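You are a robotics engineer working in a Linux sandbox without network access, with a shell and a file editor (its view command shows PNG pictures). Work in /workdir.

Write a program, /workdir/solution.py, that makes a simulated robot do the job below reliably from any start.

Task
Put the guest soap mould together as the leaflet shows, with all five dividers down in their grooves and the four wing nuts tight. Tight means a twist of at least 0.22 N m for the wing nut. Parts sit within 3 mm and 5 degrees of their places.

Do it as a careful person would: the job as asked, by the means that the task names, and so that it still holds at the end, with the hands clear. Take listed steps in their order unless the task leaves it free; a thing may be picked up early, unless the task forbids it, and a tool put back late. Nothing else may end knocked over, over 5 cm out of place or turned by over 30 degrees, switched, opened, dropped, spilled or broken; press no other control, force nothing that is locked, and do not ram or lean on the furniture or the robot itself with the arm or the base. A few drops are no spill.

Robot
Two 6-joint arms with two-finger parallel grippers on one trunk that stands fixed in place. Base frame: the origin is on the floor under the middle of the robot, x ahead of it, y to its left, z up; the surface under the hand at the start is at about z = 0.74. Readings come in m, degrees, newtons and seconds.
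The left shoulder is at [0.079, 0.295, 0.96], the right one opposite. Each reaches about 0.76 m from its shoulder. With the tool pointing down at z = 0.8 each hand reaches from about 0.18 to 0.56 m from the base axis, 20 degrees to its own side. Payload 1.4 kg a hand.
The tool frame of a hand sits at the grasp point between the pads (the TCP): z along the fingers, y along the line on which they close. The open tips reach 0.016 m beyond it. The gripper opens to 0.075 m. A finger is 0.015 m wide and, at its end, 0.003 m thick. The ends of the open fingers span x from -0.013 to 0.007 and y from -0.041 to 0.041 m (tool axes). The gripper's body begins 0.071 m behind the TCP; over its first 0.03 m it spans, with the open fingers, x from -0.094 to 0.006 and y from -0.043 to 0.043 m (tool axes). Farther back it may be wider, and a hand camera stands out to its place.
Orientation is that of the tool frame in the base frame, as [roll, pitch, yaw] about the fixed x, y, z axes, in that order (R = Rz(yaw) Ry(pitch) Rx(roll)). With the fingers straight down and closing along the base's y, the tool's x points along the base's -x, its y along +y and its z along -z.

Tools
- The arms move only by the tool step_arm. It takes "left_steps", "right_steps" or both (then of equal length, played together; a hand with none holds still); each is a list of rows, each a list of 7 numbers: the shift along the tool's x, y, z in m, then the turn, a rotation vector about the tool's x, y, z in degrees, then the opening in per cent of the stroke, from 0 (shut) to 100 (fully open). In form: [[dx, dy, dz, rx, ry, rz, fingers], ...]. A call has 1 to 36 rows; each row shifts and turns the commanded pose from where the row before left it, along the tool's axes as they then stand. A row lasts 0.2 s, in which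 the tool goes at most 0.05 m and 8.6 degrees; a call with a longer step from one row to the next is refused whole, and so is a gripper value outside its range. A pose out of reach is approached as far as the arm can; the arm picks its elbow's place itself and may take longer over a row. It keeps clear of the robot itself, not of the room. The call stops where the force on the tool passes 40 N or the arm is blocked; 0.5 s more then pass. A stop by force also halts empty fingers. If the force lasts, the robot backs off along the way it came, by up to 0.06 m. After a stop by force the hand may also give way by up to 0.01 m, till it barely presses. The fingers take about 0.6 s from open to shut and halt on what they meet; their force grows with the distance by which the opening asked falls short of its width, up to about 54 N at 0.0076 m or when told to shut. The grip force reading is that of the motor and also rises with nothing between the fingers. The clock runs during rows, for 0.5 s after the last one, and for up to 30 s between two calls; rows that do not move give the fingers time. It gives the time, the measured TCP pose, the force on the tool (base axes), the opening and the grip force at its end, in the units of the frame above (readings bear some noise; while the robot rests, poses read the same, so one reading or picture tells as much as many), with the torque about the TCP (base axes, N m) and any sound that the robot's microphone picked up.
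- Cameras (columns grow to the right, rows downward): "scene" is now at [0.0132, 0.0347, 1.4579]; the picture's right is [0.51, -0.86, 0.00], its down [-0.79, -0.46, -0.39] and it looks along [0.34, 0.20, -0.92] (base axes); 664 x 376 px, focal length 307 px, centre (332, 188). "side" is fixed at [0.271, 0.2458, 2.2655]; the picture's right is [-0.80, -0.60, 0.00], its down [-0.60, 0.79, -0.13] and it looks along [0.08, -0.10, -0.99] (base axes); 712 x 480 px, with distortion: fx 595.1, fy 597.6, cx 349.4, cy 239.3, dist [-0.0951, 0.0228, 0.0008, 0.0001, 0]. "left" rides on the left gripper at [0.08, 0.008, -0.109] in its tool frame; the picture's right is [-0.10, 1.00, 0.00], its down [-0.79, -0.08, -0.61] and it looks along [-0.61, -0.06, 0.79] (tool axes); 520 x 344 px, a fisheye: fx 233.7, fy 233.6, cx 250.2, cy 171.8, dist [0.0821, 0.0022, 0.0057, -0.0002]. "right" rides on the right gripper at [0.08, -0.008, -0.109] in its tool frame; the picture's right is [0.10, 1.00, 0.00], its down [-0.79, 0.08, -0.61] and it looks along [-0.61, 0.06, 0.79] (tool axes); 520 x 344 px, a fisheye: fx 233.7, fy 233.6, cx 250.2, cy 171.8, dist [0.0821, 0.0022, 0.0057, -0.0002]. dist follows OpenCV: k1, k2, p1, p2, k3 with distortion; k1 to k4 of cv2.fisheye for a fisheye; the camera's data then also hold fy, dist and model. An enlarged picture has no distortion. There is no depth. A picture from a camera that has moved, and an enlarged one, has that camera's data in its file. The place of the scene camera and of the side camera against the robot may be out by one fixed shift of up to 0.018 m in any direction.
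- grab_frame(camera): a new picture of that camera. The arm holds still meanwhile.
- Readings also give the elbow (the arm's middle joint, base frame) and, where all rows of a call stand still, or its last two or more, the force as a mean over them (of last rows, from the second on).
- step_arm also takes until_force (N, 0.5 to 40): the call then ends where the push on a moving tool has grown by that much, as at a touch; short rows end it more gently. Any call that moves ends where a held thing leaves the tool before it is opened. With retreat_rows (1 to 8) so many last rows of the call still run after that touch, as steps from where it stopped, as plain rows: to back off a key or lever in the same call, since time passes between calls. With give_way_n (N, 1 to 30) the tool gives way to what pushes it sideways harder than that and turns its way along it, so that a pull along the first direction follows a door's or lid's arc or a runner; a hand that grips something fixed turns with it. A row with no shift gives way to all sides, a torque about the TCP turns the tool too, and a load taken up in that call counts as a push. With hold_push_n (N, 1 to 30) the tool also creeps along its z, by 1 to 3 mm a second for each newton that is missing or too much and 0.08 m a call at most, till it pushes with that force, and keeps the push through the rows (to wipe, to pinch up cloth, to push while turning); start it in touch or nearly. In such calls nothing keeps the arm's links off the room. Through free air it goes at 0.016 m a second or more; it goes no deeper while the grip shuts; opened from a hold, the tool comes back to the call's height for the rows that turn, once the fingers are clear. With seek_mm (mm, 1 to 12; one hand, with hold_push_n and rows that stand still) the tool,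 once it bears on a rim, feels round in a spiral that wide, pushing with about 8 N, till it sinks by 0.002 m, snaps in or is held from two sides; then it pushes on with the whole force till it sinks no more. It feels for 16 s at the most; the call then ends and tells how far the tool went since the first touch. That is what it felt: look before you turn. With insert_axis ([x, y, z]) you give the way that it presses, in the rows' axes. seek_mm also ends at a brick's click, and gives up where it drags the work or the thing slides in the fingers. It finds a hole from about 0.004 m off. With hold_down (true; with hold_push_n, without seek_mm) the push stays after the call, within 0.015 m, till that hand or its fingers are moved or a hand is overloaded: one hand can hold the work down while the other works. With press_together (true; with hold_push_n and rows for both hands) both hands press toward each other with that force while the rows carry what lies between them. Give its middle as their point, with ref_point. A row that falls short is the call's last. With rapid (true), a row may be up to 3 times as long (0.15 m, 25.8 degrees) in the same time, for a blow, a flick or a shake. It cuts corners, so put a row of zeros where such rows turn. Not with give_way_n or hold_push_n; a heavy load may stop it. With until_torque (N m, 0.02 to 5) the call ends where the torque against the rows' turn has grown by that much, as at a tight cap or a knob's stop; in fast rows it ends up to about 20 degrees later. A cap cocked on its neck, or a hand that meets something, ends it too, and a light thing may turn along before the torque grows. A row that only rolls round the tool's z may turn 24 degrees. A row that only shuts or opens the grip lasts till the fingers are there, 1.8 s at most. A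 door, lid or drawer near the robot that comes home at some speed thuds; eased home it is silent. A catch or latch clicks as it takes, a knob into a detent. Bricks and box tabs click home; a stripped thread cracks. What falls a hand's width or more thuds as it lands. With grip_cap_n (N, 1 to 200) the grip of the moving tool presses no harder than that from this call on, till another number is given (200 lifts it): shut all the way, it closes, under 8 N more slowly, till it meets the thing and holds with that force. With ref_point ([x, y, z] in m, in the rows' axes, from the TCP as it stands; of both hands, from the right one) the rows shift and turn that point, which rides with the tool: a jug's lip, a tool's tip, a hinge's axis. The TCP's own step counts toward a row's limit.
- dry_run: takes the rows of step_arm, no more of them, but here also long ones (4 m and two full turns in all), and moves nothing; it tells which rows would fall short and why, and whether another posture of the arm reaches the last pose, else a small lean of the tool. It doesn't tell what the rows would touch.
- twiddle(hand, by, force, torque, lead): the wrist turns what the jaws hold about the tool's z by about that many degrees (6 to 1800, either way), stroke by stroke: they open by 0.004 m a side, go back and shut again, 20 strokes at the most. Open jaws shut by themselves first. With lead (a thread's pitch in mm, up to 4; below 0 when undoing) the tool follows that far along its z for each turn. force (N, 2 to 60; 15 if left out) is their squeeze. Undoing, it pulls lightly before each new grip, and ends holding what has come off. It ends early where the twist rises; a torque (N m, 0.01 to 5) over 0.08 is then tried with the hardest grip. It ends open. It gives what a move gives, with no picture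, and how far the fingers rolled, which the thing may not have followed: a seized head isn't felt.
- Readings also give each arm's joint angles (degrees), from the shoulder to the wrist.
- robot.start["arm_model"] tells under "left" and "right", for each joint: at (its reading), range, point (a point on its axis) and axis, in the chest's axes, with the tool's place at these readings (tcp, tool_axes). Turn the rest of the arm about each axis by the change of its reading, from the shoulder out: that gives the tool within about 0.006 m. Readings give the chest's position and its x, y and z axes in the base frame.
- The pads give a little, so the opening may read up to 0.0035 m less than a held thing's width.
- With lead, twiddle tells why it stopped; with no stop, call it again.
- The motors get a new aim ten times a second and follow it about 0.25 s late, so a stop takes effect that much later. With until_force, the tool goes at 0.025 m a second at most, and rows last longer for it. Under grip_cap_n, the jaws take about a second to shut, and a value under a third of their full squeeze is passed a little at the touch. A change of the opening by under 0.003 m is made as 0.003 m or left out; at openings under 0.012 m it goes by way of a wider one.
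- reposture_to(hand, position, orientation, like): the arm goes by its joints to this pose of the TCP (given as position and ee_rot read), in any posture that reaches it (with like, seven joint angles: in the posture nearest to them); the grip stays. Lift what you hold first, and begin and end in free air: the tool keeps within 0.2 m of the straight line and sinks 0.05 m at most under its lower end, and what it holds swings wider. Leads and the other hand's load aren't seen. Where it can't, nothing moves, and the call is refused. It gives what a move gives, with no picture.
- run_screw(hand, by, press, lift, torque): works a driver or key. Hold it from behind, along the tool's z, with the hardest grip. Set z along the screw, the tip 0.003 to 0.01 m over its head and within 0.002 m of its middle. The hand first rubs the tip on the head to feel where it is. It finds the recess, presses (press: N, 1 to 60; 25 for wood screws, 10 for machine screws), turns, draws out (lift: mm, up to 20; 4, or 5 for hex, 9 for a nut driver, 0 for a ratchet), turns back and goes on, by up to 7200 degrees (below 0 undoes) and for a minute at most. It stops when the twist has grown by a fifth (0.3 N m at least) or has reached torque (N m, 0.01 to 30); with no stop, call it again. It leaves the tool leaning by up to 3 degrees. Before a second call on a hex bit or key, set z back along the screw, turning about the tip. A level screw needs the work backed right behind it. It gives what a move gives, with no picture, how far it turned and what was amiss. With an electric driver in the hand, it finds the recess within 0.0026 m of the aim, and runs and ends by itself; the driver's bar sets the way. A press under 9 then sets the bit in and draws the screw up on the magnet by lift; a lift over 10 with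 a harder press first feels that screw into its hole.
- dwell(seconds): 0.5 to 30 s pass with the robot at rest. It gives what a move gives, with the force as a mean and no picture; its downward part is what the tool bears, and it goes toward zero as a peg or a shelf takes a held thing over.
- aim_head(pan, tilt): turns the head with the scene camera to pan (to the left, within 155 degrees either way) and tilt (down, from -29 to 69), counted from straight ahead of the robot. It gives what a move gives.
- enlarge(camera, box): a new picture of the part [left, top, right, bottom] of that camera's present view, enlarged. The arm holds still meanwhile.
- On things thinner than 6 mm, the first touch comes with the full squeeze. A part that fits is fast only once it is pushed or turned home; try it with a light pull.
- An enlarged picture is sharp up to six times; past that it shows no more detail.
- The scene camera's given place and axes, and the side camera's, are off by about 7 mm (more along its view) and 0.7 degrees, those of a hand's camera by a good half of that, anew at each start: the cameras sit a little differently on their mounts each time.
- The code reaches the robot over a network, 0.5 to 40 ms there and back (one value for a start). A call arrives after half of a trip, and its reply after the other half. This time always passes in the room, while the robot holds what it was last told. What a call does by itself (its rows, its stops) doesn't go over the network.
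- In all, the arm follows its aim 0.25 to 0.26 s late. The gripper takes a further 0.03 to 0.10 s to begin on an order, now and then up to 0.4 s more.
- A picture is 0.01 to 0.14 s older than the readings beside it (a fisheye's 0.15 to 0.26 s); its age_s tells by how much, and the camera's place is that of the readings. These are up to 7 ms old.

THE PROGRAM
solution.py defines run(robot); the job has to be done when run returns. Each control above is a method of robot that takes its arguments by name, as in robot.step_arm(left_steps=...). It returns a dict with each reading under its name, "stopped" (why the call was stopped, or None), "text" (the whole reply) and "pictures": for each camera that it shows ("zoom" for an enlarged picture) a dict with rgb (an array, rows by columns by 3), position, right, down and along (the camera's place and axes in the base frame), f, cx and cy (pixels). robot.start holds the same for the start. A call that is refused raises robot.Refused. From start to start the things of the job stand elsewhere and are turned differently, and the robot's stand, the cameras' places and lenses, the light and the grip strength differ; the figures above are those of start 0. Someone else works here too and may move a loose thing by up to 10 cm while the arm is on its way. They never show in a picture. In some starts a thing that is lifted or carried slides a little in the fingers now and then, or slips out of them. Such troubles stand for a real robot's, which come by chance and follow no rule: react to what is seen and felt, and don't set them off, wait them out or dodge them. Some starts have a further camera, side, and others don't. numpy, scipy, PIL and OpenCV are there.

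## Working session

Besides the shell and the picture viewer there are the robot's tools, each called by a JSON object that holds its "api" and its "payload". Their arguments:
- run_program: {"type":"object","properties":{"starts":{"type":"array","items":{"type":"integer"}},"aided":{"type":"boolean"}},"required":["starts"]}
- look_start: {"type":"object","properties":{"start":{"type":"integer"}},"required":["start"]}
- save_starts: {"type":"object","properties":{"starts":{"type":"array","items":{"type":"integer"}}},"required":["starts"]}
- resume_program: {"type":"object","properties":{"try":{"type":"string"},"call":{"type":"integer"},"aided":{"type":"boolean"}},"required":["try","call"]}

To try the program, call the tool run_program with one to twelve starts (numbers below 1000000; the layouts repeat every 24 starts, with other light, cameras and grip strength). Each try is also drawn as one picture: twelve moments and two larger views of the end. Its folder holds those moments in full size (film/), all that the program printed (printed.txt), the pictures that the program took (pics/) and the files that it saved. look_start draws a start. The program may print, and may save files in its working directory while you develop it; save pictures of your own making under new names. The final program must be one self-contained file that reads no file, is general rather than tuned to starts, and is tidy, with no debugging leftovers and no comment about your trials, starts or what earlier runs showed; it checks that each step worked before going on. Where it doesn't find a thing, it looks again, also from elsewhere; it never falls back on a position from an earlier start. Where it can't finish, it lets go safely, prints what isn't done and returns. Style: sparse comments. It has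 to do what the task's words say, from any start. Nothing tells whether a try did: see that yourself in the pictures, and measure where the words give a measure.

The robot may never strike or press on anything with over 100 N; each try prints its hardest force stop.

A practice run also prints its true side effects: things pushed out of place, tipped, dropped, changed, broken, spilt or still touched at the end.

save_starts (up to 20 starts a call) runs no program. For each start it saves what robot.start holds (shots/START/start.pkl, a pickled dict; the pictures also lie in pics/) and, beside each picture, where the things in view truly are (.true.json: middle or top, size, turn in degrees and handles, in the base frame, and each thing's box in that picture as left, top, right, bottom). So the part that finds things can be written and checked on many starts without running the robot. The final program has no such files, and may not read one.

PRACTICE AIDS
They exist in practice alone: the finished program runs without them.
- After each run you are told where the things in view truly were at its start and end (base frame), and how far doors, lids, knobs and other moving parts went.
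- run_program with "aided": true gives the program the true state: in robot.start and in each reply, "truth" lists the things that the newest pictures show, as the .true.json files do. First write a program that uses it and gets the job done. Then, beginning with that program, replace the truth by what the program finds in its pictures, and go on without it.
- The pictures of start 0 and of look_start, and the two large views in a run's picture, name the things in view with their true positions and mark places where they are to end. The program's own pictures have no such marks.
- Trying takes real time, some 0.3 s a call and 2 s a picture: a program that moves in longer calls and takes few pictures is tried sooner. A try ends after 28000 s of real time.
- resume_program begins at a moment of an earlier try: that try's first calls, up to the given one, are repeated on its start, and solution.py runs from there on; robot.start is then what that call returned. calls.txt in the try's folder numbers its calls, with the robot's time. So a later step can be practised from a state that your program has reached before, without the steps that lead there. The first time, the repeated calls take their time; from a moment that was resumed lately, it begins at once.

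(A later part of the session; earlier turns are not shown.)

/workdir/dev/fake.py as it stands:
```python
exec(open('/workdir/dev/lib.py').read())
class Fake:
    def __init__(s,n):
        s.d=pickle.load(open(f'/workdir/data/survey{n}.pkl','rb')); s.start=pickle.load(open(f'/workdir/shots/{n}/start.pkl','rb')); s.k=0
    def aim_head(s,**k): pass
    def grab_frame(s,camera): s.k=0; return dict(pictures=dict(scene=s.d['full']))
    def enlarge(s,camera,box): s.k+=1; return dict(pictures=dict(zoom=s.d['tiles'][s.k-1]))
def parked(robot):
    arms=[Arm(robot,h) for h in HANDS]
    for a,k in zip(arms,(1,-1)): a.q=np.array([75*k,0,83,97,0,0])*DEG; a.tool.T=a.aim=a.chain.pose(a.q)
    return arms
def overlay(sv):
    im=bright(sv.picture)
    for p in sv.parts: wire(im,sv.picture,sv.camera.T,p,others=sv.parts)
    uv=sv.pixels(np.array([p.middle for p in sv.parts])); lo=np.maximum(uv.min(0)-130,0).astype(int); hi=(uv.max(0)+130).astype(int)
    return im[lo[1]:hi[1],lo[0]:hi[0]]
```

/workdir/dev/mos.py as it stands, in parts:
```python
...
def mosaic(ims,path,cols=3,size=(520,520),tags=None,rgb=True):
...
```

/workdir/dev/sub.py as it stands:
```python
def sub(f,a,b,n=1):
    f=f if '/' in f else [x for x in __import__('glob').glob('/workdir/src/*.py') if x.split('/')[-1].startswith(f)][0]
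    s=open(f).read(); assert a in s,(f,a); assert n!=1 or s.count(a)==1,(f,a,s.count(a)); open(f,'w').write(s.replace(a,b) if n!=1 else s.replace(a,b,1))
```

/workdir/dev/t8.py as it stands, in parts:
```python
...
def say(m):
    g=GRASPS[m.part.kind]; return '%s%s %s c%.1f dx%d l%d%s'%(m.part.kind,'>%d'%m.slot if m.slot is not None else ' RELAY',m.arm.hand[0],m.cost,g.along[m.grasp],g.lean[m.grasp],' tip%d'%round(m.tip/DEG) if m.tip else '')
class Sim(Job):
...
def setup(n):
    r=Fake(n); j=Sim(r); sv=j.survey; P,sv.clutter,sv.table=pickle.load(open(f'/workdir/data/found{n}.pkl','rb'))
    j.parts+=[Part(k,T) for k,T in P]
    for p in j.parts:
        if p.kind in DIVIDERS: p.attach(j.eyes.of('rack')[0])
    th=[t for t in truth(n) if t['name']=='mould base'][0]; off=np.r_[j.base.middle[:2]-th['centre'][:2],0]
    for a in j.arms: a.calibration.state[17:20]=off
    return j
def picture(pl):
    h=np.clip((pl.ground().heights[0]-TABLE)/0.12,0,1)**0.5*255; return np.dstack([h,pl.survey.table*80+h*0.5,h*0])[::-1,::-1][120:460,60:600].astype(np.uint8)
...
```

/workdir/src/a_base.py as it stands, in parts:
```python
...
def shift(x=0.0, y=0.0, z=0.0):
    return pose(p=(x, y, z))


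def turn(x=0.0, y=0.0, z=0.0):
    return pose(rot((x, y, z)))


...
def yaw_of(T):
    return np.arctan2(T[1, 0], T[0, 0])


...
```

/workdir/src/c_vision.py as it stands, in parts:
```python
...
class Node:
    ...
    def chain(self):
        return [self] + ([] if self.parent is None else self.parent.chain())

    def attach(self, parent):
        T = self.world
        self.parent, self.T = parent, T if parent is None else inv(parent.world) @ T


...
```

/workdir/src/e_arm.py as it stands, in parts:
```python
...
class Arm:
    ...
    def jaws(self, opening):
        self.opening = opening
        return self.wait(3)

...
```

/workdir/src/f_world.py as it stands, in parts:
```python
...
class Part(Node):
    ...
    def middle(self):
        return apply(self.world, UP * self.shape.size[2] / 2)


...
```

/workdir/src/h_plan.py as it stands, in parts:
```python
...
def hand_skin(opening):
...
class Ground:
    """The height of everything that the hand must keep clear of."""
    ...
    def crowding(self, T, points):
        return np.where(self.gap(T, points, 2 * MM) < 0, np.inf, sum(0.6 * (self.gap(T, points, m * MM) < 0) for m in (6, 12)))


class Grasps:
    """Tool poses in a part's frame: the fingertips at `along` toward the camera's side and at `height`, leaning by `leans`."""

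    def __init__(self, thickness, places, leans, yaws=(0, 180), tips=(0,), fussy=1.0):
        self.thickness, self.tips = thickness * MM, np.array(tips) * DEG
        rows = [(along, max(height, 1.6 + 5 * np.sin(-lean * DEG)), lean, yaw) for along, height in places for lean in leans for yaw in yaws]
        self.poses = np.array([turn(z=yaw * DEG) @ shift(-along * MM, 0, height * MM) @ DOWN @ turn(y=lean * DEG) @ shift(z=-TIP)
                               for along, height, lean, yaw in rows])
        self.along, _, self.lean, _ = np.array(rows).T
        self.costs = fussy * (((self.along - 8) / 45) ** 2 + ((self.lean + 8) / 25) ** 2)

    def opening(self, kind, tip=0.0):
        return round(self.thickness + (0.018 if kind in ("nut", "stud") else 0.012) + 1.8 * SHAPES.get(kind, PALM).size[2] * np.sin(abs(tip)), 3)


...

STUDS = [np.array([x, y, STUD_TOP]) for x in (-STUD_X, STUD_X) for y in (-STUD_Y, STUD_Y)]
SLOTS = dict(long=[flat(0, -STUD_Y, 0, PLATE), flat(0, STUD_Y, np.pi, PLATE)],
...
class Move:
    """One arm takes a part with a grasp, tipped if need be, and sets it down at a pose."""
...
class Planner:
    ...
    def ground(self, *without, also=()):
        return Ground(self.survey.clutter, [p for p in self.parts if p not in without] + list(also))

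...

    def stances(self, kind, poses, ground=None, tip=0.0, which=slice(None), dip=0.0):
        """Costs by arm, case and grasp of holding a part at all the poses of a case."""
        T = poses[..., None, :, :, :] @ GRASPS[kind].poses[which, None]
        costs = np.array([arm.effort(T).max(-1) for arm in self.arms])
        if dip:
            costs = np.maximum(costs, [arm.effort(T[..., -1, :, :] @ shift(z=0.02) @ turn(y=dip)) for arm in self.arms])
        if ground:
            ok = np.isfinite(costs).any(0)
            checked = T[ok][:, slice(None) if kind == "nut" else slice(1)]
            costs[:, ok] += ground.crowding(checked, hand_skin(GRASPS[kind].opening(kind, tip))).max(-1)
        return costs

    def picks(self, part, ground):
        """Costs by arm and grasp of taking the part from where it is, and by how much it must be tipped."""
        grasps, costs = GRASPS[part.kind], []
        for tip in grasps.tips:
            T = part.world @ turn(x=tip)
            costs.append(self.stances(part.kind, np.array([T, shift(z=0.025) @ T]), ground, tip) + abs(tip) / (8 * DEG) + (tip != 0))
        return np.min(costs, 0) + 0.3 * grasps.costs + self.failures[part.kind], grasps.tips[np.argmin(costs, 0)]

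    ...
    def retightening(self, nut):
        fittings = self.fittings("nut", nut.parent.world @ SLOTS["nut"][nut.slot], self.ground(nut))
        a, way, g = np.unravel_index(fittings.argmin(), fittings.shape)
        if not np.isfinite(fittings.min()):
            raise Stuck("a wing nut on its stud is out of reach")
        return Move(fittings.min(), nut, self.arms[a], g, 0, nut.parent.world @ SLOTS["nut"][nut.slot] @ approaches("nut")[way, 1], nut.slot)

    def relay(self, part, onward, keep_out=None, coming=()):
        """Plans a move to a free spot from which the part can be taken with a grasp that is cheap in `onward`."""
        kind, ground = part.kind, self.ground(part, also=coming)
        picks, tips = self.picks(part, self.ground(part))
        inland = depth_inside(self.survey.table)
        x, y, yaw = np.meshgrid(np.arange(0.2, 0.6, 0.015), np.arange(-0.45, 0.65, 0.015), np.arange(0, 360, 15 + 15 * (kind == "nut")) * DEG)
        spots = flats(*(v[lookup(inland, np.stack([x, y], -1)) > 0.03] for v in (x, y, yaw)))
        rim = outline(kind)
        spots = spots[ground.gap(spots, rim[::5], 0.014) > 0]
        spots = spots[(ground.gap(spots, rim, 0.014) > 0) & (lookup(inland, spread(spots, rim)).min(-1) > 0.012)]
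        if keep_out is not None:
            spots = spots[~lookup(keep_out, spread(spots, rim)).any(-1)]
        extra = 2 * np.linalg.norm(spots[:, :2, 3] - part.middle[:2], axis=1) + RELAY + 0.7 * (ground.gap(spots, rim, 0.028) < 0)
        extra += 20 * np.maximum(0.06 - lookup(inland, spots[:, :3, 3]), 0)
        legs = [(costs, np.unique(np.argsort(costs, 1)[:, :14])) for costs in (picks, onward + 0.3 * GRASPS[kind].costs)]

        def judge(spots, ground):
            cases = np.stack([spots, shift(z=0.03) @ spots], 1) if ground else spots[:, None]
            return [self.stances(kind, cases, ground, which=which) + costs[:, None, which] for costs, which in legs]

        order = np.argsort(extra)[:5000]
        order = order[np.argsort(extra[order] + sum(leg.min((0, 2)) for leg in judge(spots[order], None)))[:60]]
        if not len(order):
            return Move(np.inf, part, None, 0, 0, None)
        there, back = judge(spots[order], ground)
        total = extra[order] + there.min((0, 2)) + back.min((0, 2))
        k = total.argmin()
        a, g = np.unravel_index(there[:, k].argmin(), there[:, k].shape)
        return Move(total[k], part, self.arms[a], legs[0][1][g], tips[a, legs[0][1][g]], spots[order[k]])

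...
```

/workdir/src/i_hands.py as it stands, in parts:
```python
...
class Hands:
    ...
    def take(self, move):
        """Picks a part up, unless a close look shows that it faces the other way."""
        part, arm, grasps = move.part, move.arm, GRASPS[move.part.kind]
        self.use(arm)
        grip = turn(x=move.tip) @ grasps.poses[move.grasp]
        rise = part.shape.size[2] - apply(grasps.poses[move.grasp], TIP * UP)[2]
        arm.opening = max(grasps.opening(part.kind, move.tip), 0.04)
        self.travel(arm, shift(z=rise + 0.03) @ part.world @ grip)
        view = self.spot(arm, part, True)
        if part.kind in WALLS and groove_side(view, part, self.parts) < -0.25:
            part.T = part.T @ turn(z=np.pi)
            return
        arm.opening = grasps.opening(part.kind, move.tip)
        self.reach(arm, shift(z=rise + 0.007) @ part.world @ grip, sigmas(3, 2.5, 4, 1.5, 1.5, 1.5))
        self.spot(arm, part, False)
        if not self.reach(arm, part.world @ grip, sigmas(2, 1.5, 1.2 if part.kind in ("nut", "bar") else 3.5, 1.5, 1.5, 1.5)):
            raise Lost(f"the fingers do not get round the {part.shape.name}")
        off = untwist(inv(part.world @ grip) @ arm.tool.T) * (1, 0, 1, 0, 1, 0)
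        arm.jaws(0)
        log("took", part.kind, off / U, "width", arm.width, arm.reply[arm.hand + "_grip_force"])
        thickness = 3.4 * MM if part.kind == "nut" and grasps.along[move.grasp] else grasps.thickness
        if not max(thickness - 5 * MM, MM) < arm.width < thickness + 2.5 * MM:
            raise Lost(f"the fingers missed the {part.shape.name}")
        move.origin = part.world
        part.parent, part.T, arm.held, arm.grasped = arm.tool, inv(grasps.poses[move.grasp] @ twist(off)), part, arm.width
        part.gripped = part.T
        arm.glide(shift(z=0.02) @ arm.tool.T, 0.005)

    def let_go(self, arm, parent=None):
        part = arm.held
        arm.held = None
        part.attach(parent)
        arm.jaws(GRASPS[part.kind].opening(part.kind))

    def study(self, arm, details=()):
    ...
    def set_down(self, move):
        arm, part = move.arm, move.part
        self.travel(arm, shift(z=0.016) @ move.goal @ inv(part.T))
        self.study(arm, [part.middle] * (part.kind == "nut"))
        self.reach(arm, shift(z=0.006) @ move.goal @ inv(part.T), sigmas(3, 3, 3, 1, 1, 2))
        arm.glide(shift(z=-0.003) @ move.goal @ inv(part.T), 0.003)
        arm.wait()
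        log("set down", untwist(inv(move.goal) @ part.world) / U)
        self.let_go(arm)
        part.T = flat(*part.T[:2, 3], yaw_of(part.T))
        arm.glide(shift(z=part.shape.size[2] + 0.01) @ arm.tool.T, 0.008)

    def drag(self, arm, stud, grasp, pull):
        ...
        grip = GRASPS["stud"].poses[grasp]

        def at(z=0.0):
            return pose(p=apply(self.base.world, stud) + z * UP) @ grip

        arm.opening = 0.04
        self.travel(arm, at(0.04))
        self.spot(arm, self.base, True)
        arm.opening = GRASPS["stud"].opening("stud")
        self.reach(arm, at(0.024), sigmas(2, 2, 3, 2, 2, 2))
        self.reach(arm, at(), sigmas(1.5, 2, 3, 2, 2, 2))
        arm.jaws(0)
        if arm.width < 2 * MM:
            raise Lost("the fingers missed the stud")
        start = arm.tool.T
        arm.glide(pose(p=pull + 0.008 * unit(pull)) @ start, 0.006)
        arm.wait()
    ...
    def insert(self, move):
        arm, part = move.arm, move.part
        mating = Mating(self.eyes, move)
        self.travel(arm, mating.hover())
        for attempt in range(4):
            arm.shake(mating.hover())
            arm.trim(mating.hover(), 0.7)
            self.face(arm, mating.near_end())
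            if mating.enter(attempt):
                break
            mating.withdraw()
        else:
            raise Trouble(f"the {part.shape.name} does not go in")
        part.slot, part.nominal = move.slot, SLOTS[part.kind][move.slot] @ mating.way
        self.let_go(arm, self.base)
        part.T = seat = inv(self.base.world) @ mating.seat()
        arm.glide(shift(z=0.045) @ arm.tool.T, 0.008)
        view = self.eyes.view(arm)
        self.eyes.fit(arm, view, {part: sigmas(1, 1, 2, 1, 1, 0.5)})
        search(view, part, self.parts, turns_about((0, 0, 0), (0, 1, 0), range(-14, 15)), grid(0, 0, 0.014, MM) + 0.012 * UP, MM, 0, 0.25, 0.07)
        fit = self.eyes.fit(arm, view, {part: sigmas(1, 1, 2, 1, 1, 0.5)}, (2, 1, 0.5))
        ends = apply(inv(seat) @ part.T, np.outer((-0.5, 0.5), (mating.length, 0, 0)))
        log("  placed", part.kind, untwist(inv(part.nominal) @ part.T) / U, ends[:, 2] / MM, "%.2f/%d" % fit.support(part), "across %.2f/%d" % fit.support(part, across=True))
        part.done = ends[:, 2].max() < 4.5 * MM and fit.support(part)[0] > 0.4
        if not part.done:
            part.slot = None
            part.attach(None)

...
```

```bash
cd /workdir; export OMP_NUM_THREADS=1; (timeout 560 python3 dev/t8.py a 1 3 9 10 5 6 7 0 > /tmp/a.txt 2>&1 &  timeout 560 python3 dev/t8.py b 19 23 13 20 15 11 12 14 > /tmp/b.txt 2>&1; wait); cat /tmp/a.txt /tmp/b.txt | cut -c1-520
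```

```text
1 65s [ 0.4   0.03 89.68] bar RELAY l c3.6 dx10 l-10 | bar RELAY l c3.6 dx10 l-10 | nut RELAY r c3.4 dx12 l-12 | nut RELAY r c3.5 dx12 l-12 | L90 | L90 | L84 | long RELAY l c3.3 dx0 l-10 | short>1 l c4.2 dx12 l-10 tip20 | TROUBLE no way to bring a wing nut to its place
3 85s [  0.35   0.1  104.77] bar RELAY l c3.8 dx10 l-10 | bar RELAY l c3.8 dx10 l-10 | nut RELAY l c3.2 dx0 l-12 | nut RELAY r c7.0 dx12 l0 tip10 | L90 | long RELAY l c5.3 dx55 l-26 | L90 | L50 | L50 | blue>2 r c1.9 dx44 l-18
9 73s [ 0.35  0.08 88.5 ] bar RELAY r c3.4 dx10 l-10 | bar RELAY l c4.2 dx10 l-10 | nut RELAY l c3.7 dx12 l-12 | R50 | L90 | long RELAY l c4.8 dx-35 l-10 | L90 | L50 | L25 | long RELAY l c3.3 dx0 l-10 | short RELAY l c3.0 dx12 l-10 | nut RELAY r c5.6 dx12 l-48
10 65s [ 0.38  0.08 91.18] bar RELAY l c3.4 dx10 l-10 | bar RELAY r c3.5 dx10 l-10 | nut RELAY l c3.7 dx0 l-12 | nut RELAY r c3.6 dx12 l-12 | L90 | long RELAY l c4.3 dx-35 l-10 | bar RELAY l c3.8 dx0 l-10 | L90 | L50 | long RELAY l c3.2 dx0 l-10 | short RELAY l c3.1 dx12 l-10 | blue>2 r c1.7 dx44 l-18 | TROUBLE no way to bring a wing nut to its place
5 38s [  0.35   0.04 177.51] bar RELAY l c3.6 dx10 l-10 | bar RELAY r c3.7 dx10 l-10 | L90 | nut RELAY l c3.8 dx12 l0 | L90 | long RELAY l c3.3 dx0 l0 | nut RELAY l c4.3 dx0 l0 | nut RELAY l c8.7 dx12 l0 tip-10
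6 64s [ 0.38  0.12 92.52] bar RELAY l c4.6 dx10 l-18 | bar RELAY r c4.3 dx38 l-26 | nut RELAY l c3.2 dx12 l-12 | nut RELAY r c3.4 dx12 l-12 | L90 | long RELAY l c3.5 dx0 l-10 | L90 | L36 | short>0 l c3.7 dx0 l0 tip-20 | yellow>0 l c2.2 dx26 l-34 | blue>1 r c1.5 dx0 l-18 | blue>0 r c2.1 dx44 l-26 | blue>2 r c3.3 dx36 l-34 | nut>0 l c2.0 dx0 l-12
7 61s [ 0.44  0.24 88.61] bar RELAY l c3.8 dx10 l-10 | bar RELAY l c5.2 dx10 l-26 | L25 | L90 | L25 | long RELAY l c9.9 dx72 l-34 | L90 | long>1 r c2.4 dx35 l-34 | short RELAY l c3.2 dx12 l-18 | blue>0 l c1.7 dx44 l-18 | blue>1 l c2.1 dx44 l-26 | blue>2 l c2.5 dx36 l-34 | nut>1 l c1.6 dx0 l0
0 105s [ 0.31  0.09 96.04] bar RELAY l c3.6 dx10 l-10 | bar RELAY r c3.6 dx10 l-10 | L50 | L90 | L90 | nut>3 l c1.8 dx0 l0 | nut RELAY r c4.2 dx12 l-36
19 67s [ 0.33  0.14 83.71] bar RELAY l c3.7 dx10 l-10 | nut RELAY l c4.2 dx12 l0 | L90 | long RELAY l c3.4 dx18 l-10 | L50 | L34 | blue>0 r c1.9 dx44 l-18 | blue>2 l c3.1 dx0 l-34 | nut RELAY l c8.7 dx12 l-28 tip-10
23 81s [ 0.36  0.07 84.71] bar RELAY l c3.5 dx10 l-10 | bar RELAY r c3.7 dx10 l-10 | nut RELAY r c3.7 dx12 l0 | nut RELAY r c3.4 dx12 l-12 | L90 | R90 | L90 | L43 | long>1 l c1.7 dx0 l15 | short>1 l c4.4 dx12 l-26 tip20 | blue>2 r c1.8 dx44 l-18 | nut RELAY r c4.4 dx0 l0
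13 78s [ 0.35  0.18 86.51] bar RELAY l c3.5 dx10 l-10 | bar RELAY l c3.6 dx10 l-10 | nut RELAY r c3.5 dx12 l-12 | nut RELAY l c3.9 dx12 l0 | L90 | long RELAY l c4.0 dx35 l-18 | L50 | L50 | L90 | short RELAY l c3.0 dx12 l-10 | blue>0 l c2.2 dx-7 l-34 | blue>2 l c3.3 dx44 l-26
20 51s [ 0.44  0.24 91.14] bar RELAY l c4.4 dx10 l-10 | nut RELAY l c3.8 dx12 l-12 | L50 | L90 | long RELAY l c4.9 dx72 l-10 | L42 | blue>2 l c2.1 dx44 l-26 | blue>1 l c2.2 dx44 l-26 | blue>0 l c2.5 dx36 l-34 | nut>1 l c1.5 dx0 l-28 | nut>0 l c2.2 dx0 l-20
15 35s [ 0.4   0.15 -0.61] bar RELAY l c3.6 dx10 l-10 | bar RELAY l c3.6 dx10 l-10 | nut RELAY l c3.6 dx12 l-12 | L90 | L90 | blue>1 r c2.1 dx44 l-26 | blue>0 r c2.5 dx36 l-34 | blue>2 l c2.6 dx44 l-26 | nut>2 l c2.1 dx0 l-12
11 67s [ 0.33  0.09 95.63] bar RELAY l c3.9 dx10 l-10 | bar RELAY l c3.8 dx10 l-10 | L90 | long RELAY l c4.3 dx18 l-26 | L50 | L90 | blue>2 r c1.6 dx44 l-18 | nut>2 l c1.9 dx0 l-20
12 102s [ 0.35  0.14 95.29] short RELAY l c3.2 dx12 l-10 | bar RELAY l c3.3 dx10 l-10 | bar RELAY l c3.5 dx10 l-10 | nut RELAY l c7.3 dx12 l-20 tip-10 | nut RELAY l c3.3 dx12 l0 | L90 | short RELAY l c3.1 dx12 l-10 | L90 | L25 | L34 | long RELAY l c3.9 dx35 l-34 | short RELAY l c3.0 dx12 l-10 | blue>0 r c2.0 dx44 l-18 | blue>2 l c2.5 dx36 l-26 | nut RELAY r c4.7 dx12 l-42
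```

```bash
cd /workdir; cat > dev/t9.py <<'E'
import sys; sys.argv=sys.argv[:1]+['x']+sys.argv[1:]; N=list(map(int,sys.argv[2:])); sys.argv=sys.argv[:1]
exec(open('/workdir/dev/t8.py').read())
ims=[]
for n in N:
    j=setup(n); pl=j.planner
    for p in j.eyes.of('nut'):
        others=[q for q in j.parts if q is not p]
        bare=Ground(np.full_like(j.survey.clutter,TABLE),[]); cl=Ground(j.survey.clutter,[]); rk=Ground(j.survey.clutter,j.eyes.of('rack'))
        c=[pl.picks(p,g)[0].min() for g in (pl.ground(p),rk,cl,bare)]
        if c[0]>1.5: print(n,p.middle[:2],'%.0f'%(yaw_of(p.T)/DEG),np.array(c),[round(float(np.linalg.norm(p.middle[:2]-a.chain.root[:2])),3) for a in j.arms])
    ims.append(picture(pl))
mosaic(ims[:4],'/workdir/pics/a.png',cols=2,size=(810,510),tags=N)
E
python3 dev/t9.py 1 10 5 19 0 2 3 4 6 7 8 9 $(seq 11 18) 20 21 22 23
```

```text
1 [ 0.72 -0.07] 160 [inf inf inf inf] [0.759, 0.705]
10 [0.65 0.07] 80 [inf inf inf inf] [0.631, 0.695]
5 [ 0.25 -0.24] 0 [4.79 4.79 4.79 0.03] [0.569, 0.204]
19 [0.62 0.05] 110 [4.73 4.73 4.73 0.88] [0.62, 0.662]
0 [0.59 0.01] 50 [ inf 0.38 0.38 0.38] [0.605, 0.615]
3 [ 0.25 -0.02] 170 [3.72 3.72 3.72 0.01] [0.378, 0.337]
8 [ 0.45 -0.16] 90 [3.11 0.01 0.01 0.01] [0.608, 0.416]
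9 [ 0.74 -0.11] 10 [ inf 1.23 1.23 1.23] [0.79, 0.704]
12 [ 0.43 -0.09] 100 [3.52 0.01 0.01 0.01] [0.536, 0.425]
12 [ 0.68 -0.09] 10 [ inf 0.56 0.56 0.56] [0.729, 0.653]
18 [ 0.47 -0.05] 70 [2.86 0.01 0.01 0.01] [0.541, 0.476]
22 [0.61 0.05] 40 [ inf 0.78 0.77 0.77] [0.601, 0.647]
```

View /workdir/pics/a.png

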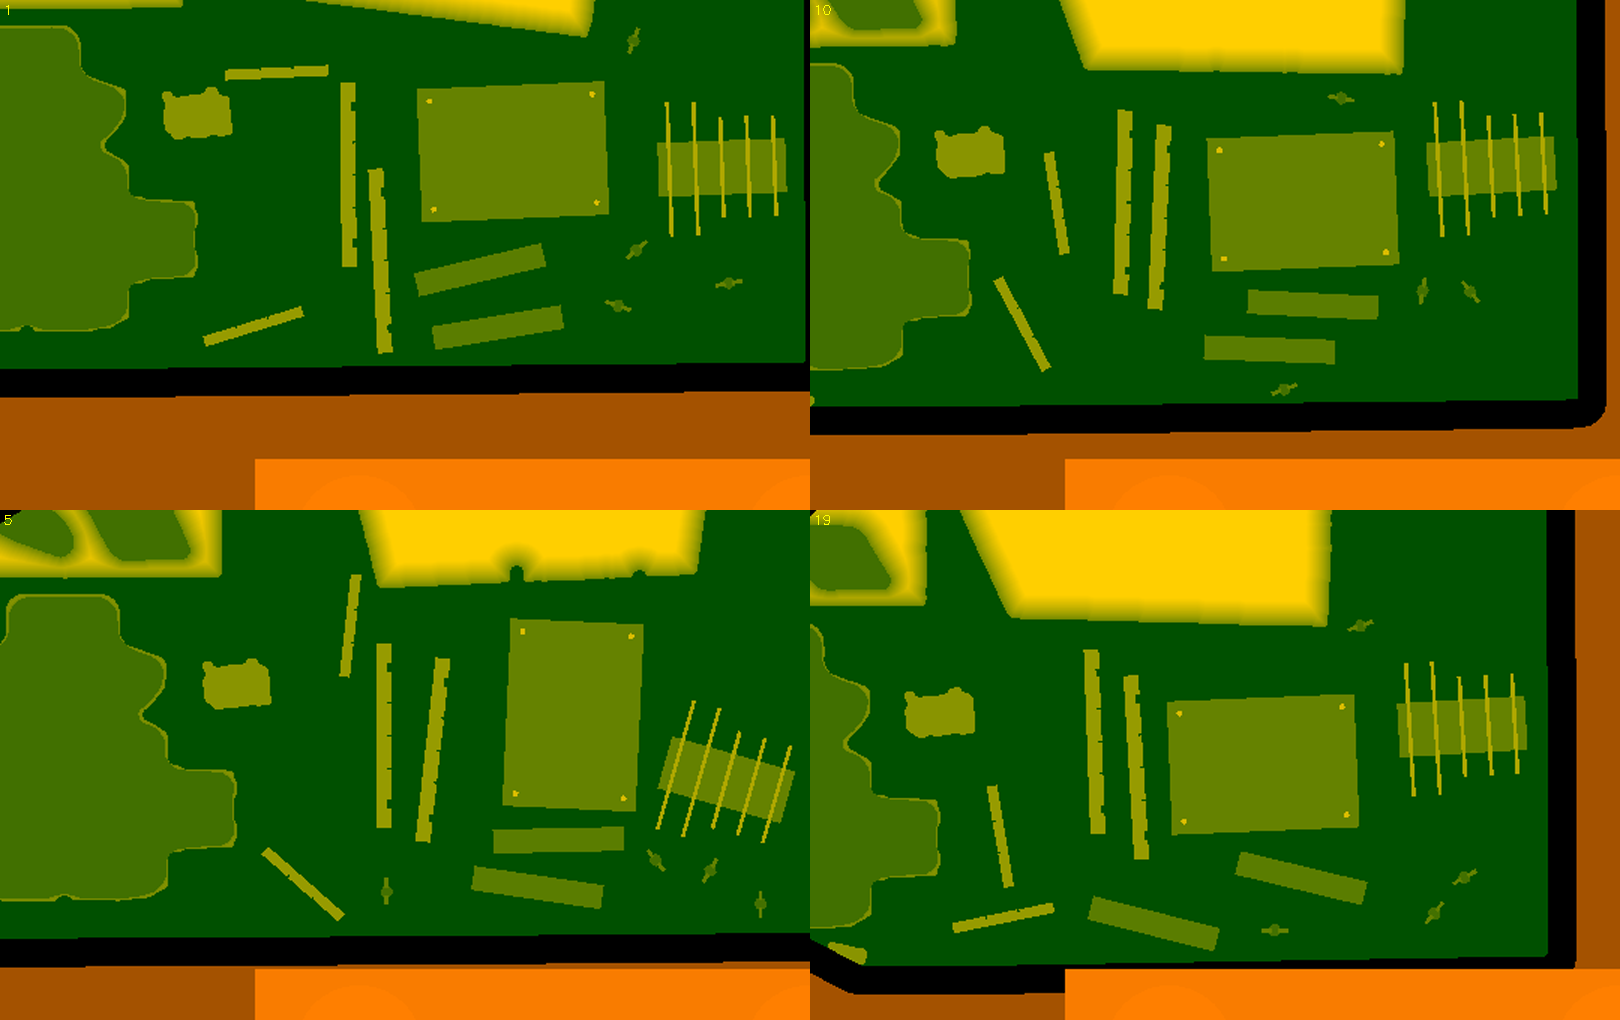

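```bash
cd /workdir; python3 - <<'E'
exec(open('/workdir/dev/sub.py').read())
s=open('src/h_plan.py').read()
a=s.index('class Grasps:'); b=s.index('STUDS = [')
s=s[:a]+'''def grips(thickness, opening, alongs, height, leans, yaws=(0, 180)):
    return [(thickness, opening, along, max(height, 1.6 + 5 * np.sin(-lean * DEG)), lean, yaw) for along, lean, yaw in product(alongs, leans, yaws)]


class Grasps:
    """Tool poses in a part's frame: the fingertips at `along` toward the camera's side and at `height`, leaning by `lean`.

    Where the hand cannot be set square, the closing jaws tip or swivel the part by one of `tips`.
    """

    def __init__(self, rows, tips=(), swivels=(), tall=0, fussy=1.0):
        self.poses = np.array([turn(z=yaw * DEG) @ shift(-along * MM, 0, height * MM) @ DOWN @ turn(y=lean * DEG) @ shift(z=-TIP)
                               for _, _, along, height, lean, yaw in rows])
        thickness, opening, self.along, _, self.lean, _ = np.array(rows).T
        self.thickness, self.openings, self.tall = thickness * MM, opening * MM, tall * MM
        self.tips = np.array([(0, 0, 0)] + [(k * a, 0, 0) for a in tips for k in (1, -1)] + [(0, 0, k * a) for a in swivels for k in (1, -1)]) * DEG
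        self.costs = fussy * (((self.along - 8) / 45) ** 2 + ((self.lean + 8) / 25) ** 2)

    def opening(self, which, tip=(0, 0, 0)):
        return np.round(self.openings[which] + 1.8 * self.tall * np.sin(abs(tip[0])), 3)


def both_ways(*offsets):
    return sorted({k * x for x in offsets for k in (1, -1)})


LEANS = (15, 0, -10, -18, -26, -34, -42)
GRASPS = dict(long=Grasps(grips(18, 30, both_ways(0, 18, 35, 55, 72), 20, LEANS), (10, 20), tall=42),
              short=Grasps(grips(12, 24, both_ways(0, 12, 32, 46), 22, LEANS), (10, 20, 28, 34), tall=42),
              yellow=Grasps(grips(3.2, 15, both_ways(14, 26, 58, 70), 33, LEANS)),
              blue=Grasps(grips(3.2, 15, both_ways(0, 7, 36, 44, 52), 34, LEANS)),
              bar=Grasps(grips(30, 42, both_ways(0, 10, 38, 52), 3, LEANS)),
              nut=Grasps(grips(14.6, 33, [0], 0, (0, -12, -20, -28, -36, -42, -48)) + grips(3.4, 33, [12.5], 8, (0, -12, -20, -28, -36, -42, -48))
                         + grips(34, 48, [-1], 6, (0, -15), (90, 270)) + grips(34, 48, [-5], 6, (-28, -38, -46), (90, 270)), (10, 20), (18, 34), 18),
              stud=Grasps(grips(6, 24, [0], 0, (0, -15, -28, -38), range(0, 360, 20)), fussy=0.3))

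'''+s[b:]
open('src/h_plan.py','w').write(s)
sub('h_p','''ground=None, tip=0.0, which''','''ground=None, tip=(0, 0, 0), which''')
sub('h_p','''            ok = np.isfinite(costs).any(0)
            checked = T[ok][:, slice(None) if kind == "nut" else slice(1)]
            costs[:, ok] += ground.crowding(checked, hand_skin(GRASPS[kind].opening(kind, tip))).max(-1)
''','''            openings = GRASPS[kind].opening(which, tip)
            for opening in set(openings):
                ok = np.isfinite(costs).any(0) & (openings == opening)
                costs[:, ok] += ground.crowding(T[ok][:, slice(None) if kind == "nut" else slice(1)], hand_skin(opening)).max(-1)
''')
sub('h_p','''            T = part.world @ turn(x=tip)
            costs.append(self.stances(part.kind, np.array([T, shift(z=0.025) @ T]), ground, tip) + abs(tip) / (8 * DEG) + (tip != 0))
''','''            T = part.world @ turn(*tip)
            extra = abs(tip[0]) / (8 * DEG) + tip.any() + np.where(grasps.thickness < 5 * MM, abs(tip[2]) / (30 * DEG), np.inf if tip[2] else 0)
            costs.append(self.stances(part.kind, np.array([T, shift(z=0.025) @ T]), ground, tip) + extra)
''')
sub('h_p','''return Move(np.inf, part, None, 0, 0, None)''','''return Move(np.inf, part, None, 0, None, None)''')
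sub('h_p','''self.arms[a], g, 0, nut.parent''','''self.arms[a], g, None, nut.parent''')
sub('i_h','''grip = turn(x=move.tip) @''','''grip = turn(*move.tip) @''')
sub('i_h','''grasps.opening(part.kind, move.tip)''','''grasps.opening(move.grasp, move.tip)''',2)
sub('i_h','''        thickness = 3.4 * MM if part.kind == "nut" and grasps.along[move.grasp] else grasps.thickness
''','''        thickness = grasps.thickness[move.grasp]
''')
sub('i_h','''    def let_go(self, arm, parent=None):
        part = arm.held
        arm.held = None
        part.attach(parent)
        arm.jaws(GRASPS[part.kind].opening(part.kind))
''','''    def let_go(self, move, parent=None):
        move.arm.held = None
        move.part.attach(parent)
        move.arm.jaws(GRASPS[move.part.kind].opening(move.grasp))
''')
sub('i_h','self.let_go(arm)','self.let_go(move)'); sub('i_h','self.let_go(arm, self.base)','self.let_go(move, self.base)')
sub('i_h','GRASPS["stud"].opening("stud")','GRASPS["stud"].opening(grasp)',2)
for f in('aid','t8'): sub(f'/workdir/dev/{f}.py',"' tip%d'%round(m.tip/DEG) if m.tip else ''","' tip%d/%d'%tuple(np.round(m.tip[::2]/DEG)) if m.tip is not None and m.tip.any() else ''")
E
export OMP_NUM_THREADS=1; (timeout 560 python3 dev/t8.py a 1 5 3 2 16 17 18 > /tmp/a.txt 2>&1 &  timeout 560 python3 dev/t8.py b 10 19 12 21 22 4 8 > /tmp/b.txt 2>&1; wait); cat /tmp/a.txt /tmp/b.txt | sed 's/bar RELAY . c[0-9.]* dx10 l-10/B/g' | cut -c1-420
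```

```text
1 85s [ 0.4   0.03 89.68] B | B | nut RELAY r c3.4 dx12 l-12 | nut RELAY r c3.5 dx12 l-12 | L90 | L90 | L84 | long RELAY l c3.3 dx0 l-10 | short>1 l c4.2 dx12 l-10 tip20/0 | TROUBLE no way to bring a wing nut to its place
5 55s [  0.35   0.04 177.51] B | B | L90 | nut RELAY l c3.8 dx12 l0 | L90 | long RELAY l c3.3 dx0 l0 | nut RELAY r c3.8 dx-1 l0 | nut RELAY l c3.7 dx-1 l0
3 74s [  0.35   0.1  104.77] B | B | nut RELAY l c3.2 dx0 l-12 | nut RELAY l c3.3 dx-1 l0 | L90 | long RELAY l c5.3 dx55 l-26 | L90 | L50 | L50 | blue>2 r c1.9 dx44 l-18
2 65s [ 0.36  0.07 83.08] B | L90 | long RELAY l c3.5 dx0 l-10 | L81 | short>0 l c4.1 dx12 l-10 tip-20/0 | blue>2 r c1.8 dx44 l-18
16 66s [ 0.37  0.07 76.85] B | B | L90 | L90 | R50 | blue>2 r c1.5 dx0 l-18 | nut>0 r c2.0 dx0 l0
17 72s [ 0.44  0.03 86.5 ] B | B | nut RELAY r c3.3 dx12 l-12 | nut RELAY r c4.2 dx0 l0 | R90 | L90 | B | L90 | long RELAY l c3.9 dx18 l-10 | blue>2 r c2.1 dx44 l-26 | nut RELAY r c5.4 dx12 l-20 | nut>3 l c1.5 dx0 l-20 | nut RELAY r c4.6 dx12 l-12
18 94s [ 0.39  0.07 85.83] B | B | nut RELAY l c5.6 dx-5 l-38 | nut RELAY l c3.2 dx12 l-12 | R50 | L90 | long RELAY l c4.7 dx0 l-18 | R90 | L75 | B | L48 | long RELAY l c3.7 dx0 l-26 | blue>2 r c2.0 dx44 l-18 | nut RELAY r c3.9 dx12 l-12
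10 104s [ 0.38  0.08 91.18] B | B | nut RELAY l c3.7 dx0 l-12 | nut RELAY r c3.6 dx12 l-12 | L90 | long RELAY l c4.3 dx-35 l-10 | bar RELAY l c3.8 dx0 l-10 | L90 | L50 | long RELAY l c3.2 dx0 l-10 | short RELAY l c3.1 dx12 l-10 | blue>2 r c1.7 dx44 l-18 | nut RELAY l c6.8 dx12 l-48 tip0/34
19 81s [ 0.33  0.14 83.71] B | nut RELAY l c4.2 dx12 l0 | L90 | long RELAY l c3.4 dx18 l-10 | L50 | L34 | blue>0 r c1.9 dx44 l-18 | blue>2 l c3.1 dx0 l-34 | nut RELAY l c7.0 dx12 l-36 tip0/34
12 87s [ 0.35  0.14 95.29] short RELAY l c3.2 dx12 l-10 | B | B | nut RELAY l c3.3 dx12 l0 | L90 | short RELAY l c3.1 dx12 l-10 | L90 | L25 | L34 | long RELAY l c3.9 dx35 l-34 | short RELAY l c3.0 dx12 l-10 | blue>0 r c2.0 dx44 l-18 | blue>2 l c2.5 dx36 l-26 | nut RELAY r c4.7 dx12 l-42
21 88s [ 0.33  0.11 84.15] bar RELAY l c3.2 dx0 l-10 | B | nut RELAY r c3.4 dx12 l-20 | nut RELAY l c3.8 dx12 l-12 | L50 | L90 | nut RELAY l c3.1 dx0 l-12 | L90 | L50 | short RELAY l c3.1 dx12 l-10 | blue>2 r c2.6 dx-7 l-34
22 65s [ 0.33  0.14 92.54] B | bar RELAY l c4.2 dx-10 l0 | nut RELAY r c3.6 dx12 l-12 | L90 | long RELAY l c3.5 dx-18 l0 | L25 | L90 | L25 | blue>0 r c1.9 dx44 l-18 | blue>2 l c3.1 dx-7 l-34 | nut RELAY r c4.8 dx12 l-42
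4 69s [ 0.39  0.11 78.24] B | nut RELAY l c3.3 dx12 l0 | L75 | blue>2 l c2.1 dx44 l-26 | blue>0 r c2.5 dx44 l-26 | nut>1 l c1.9 dx0 l-28
```

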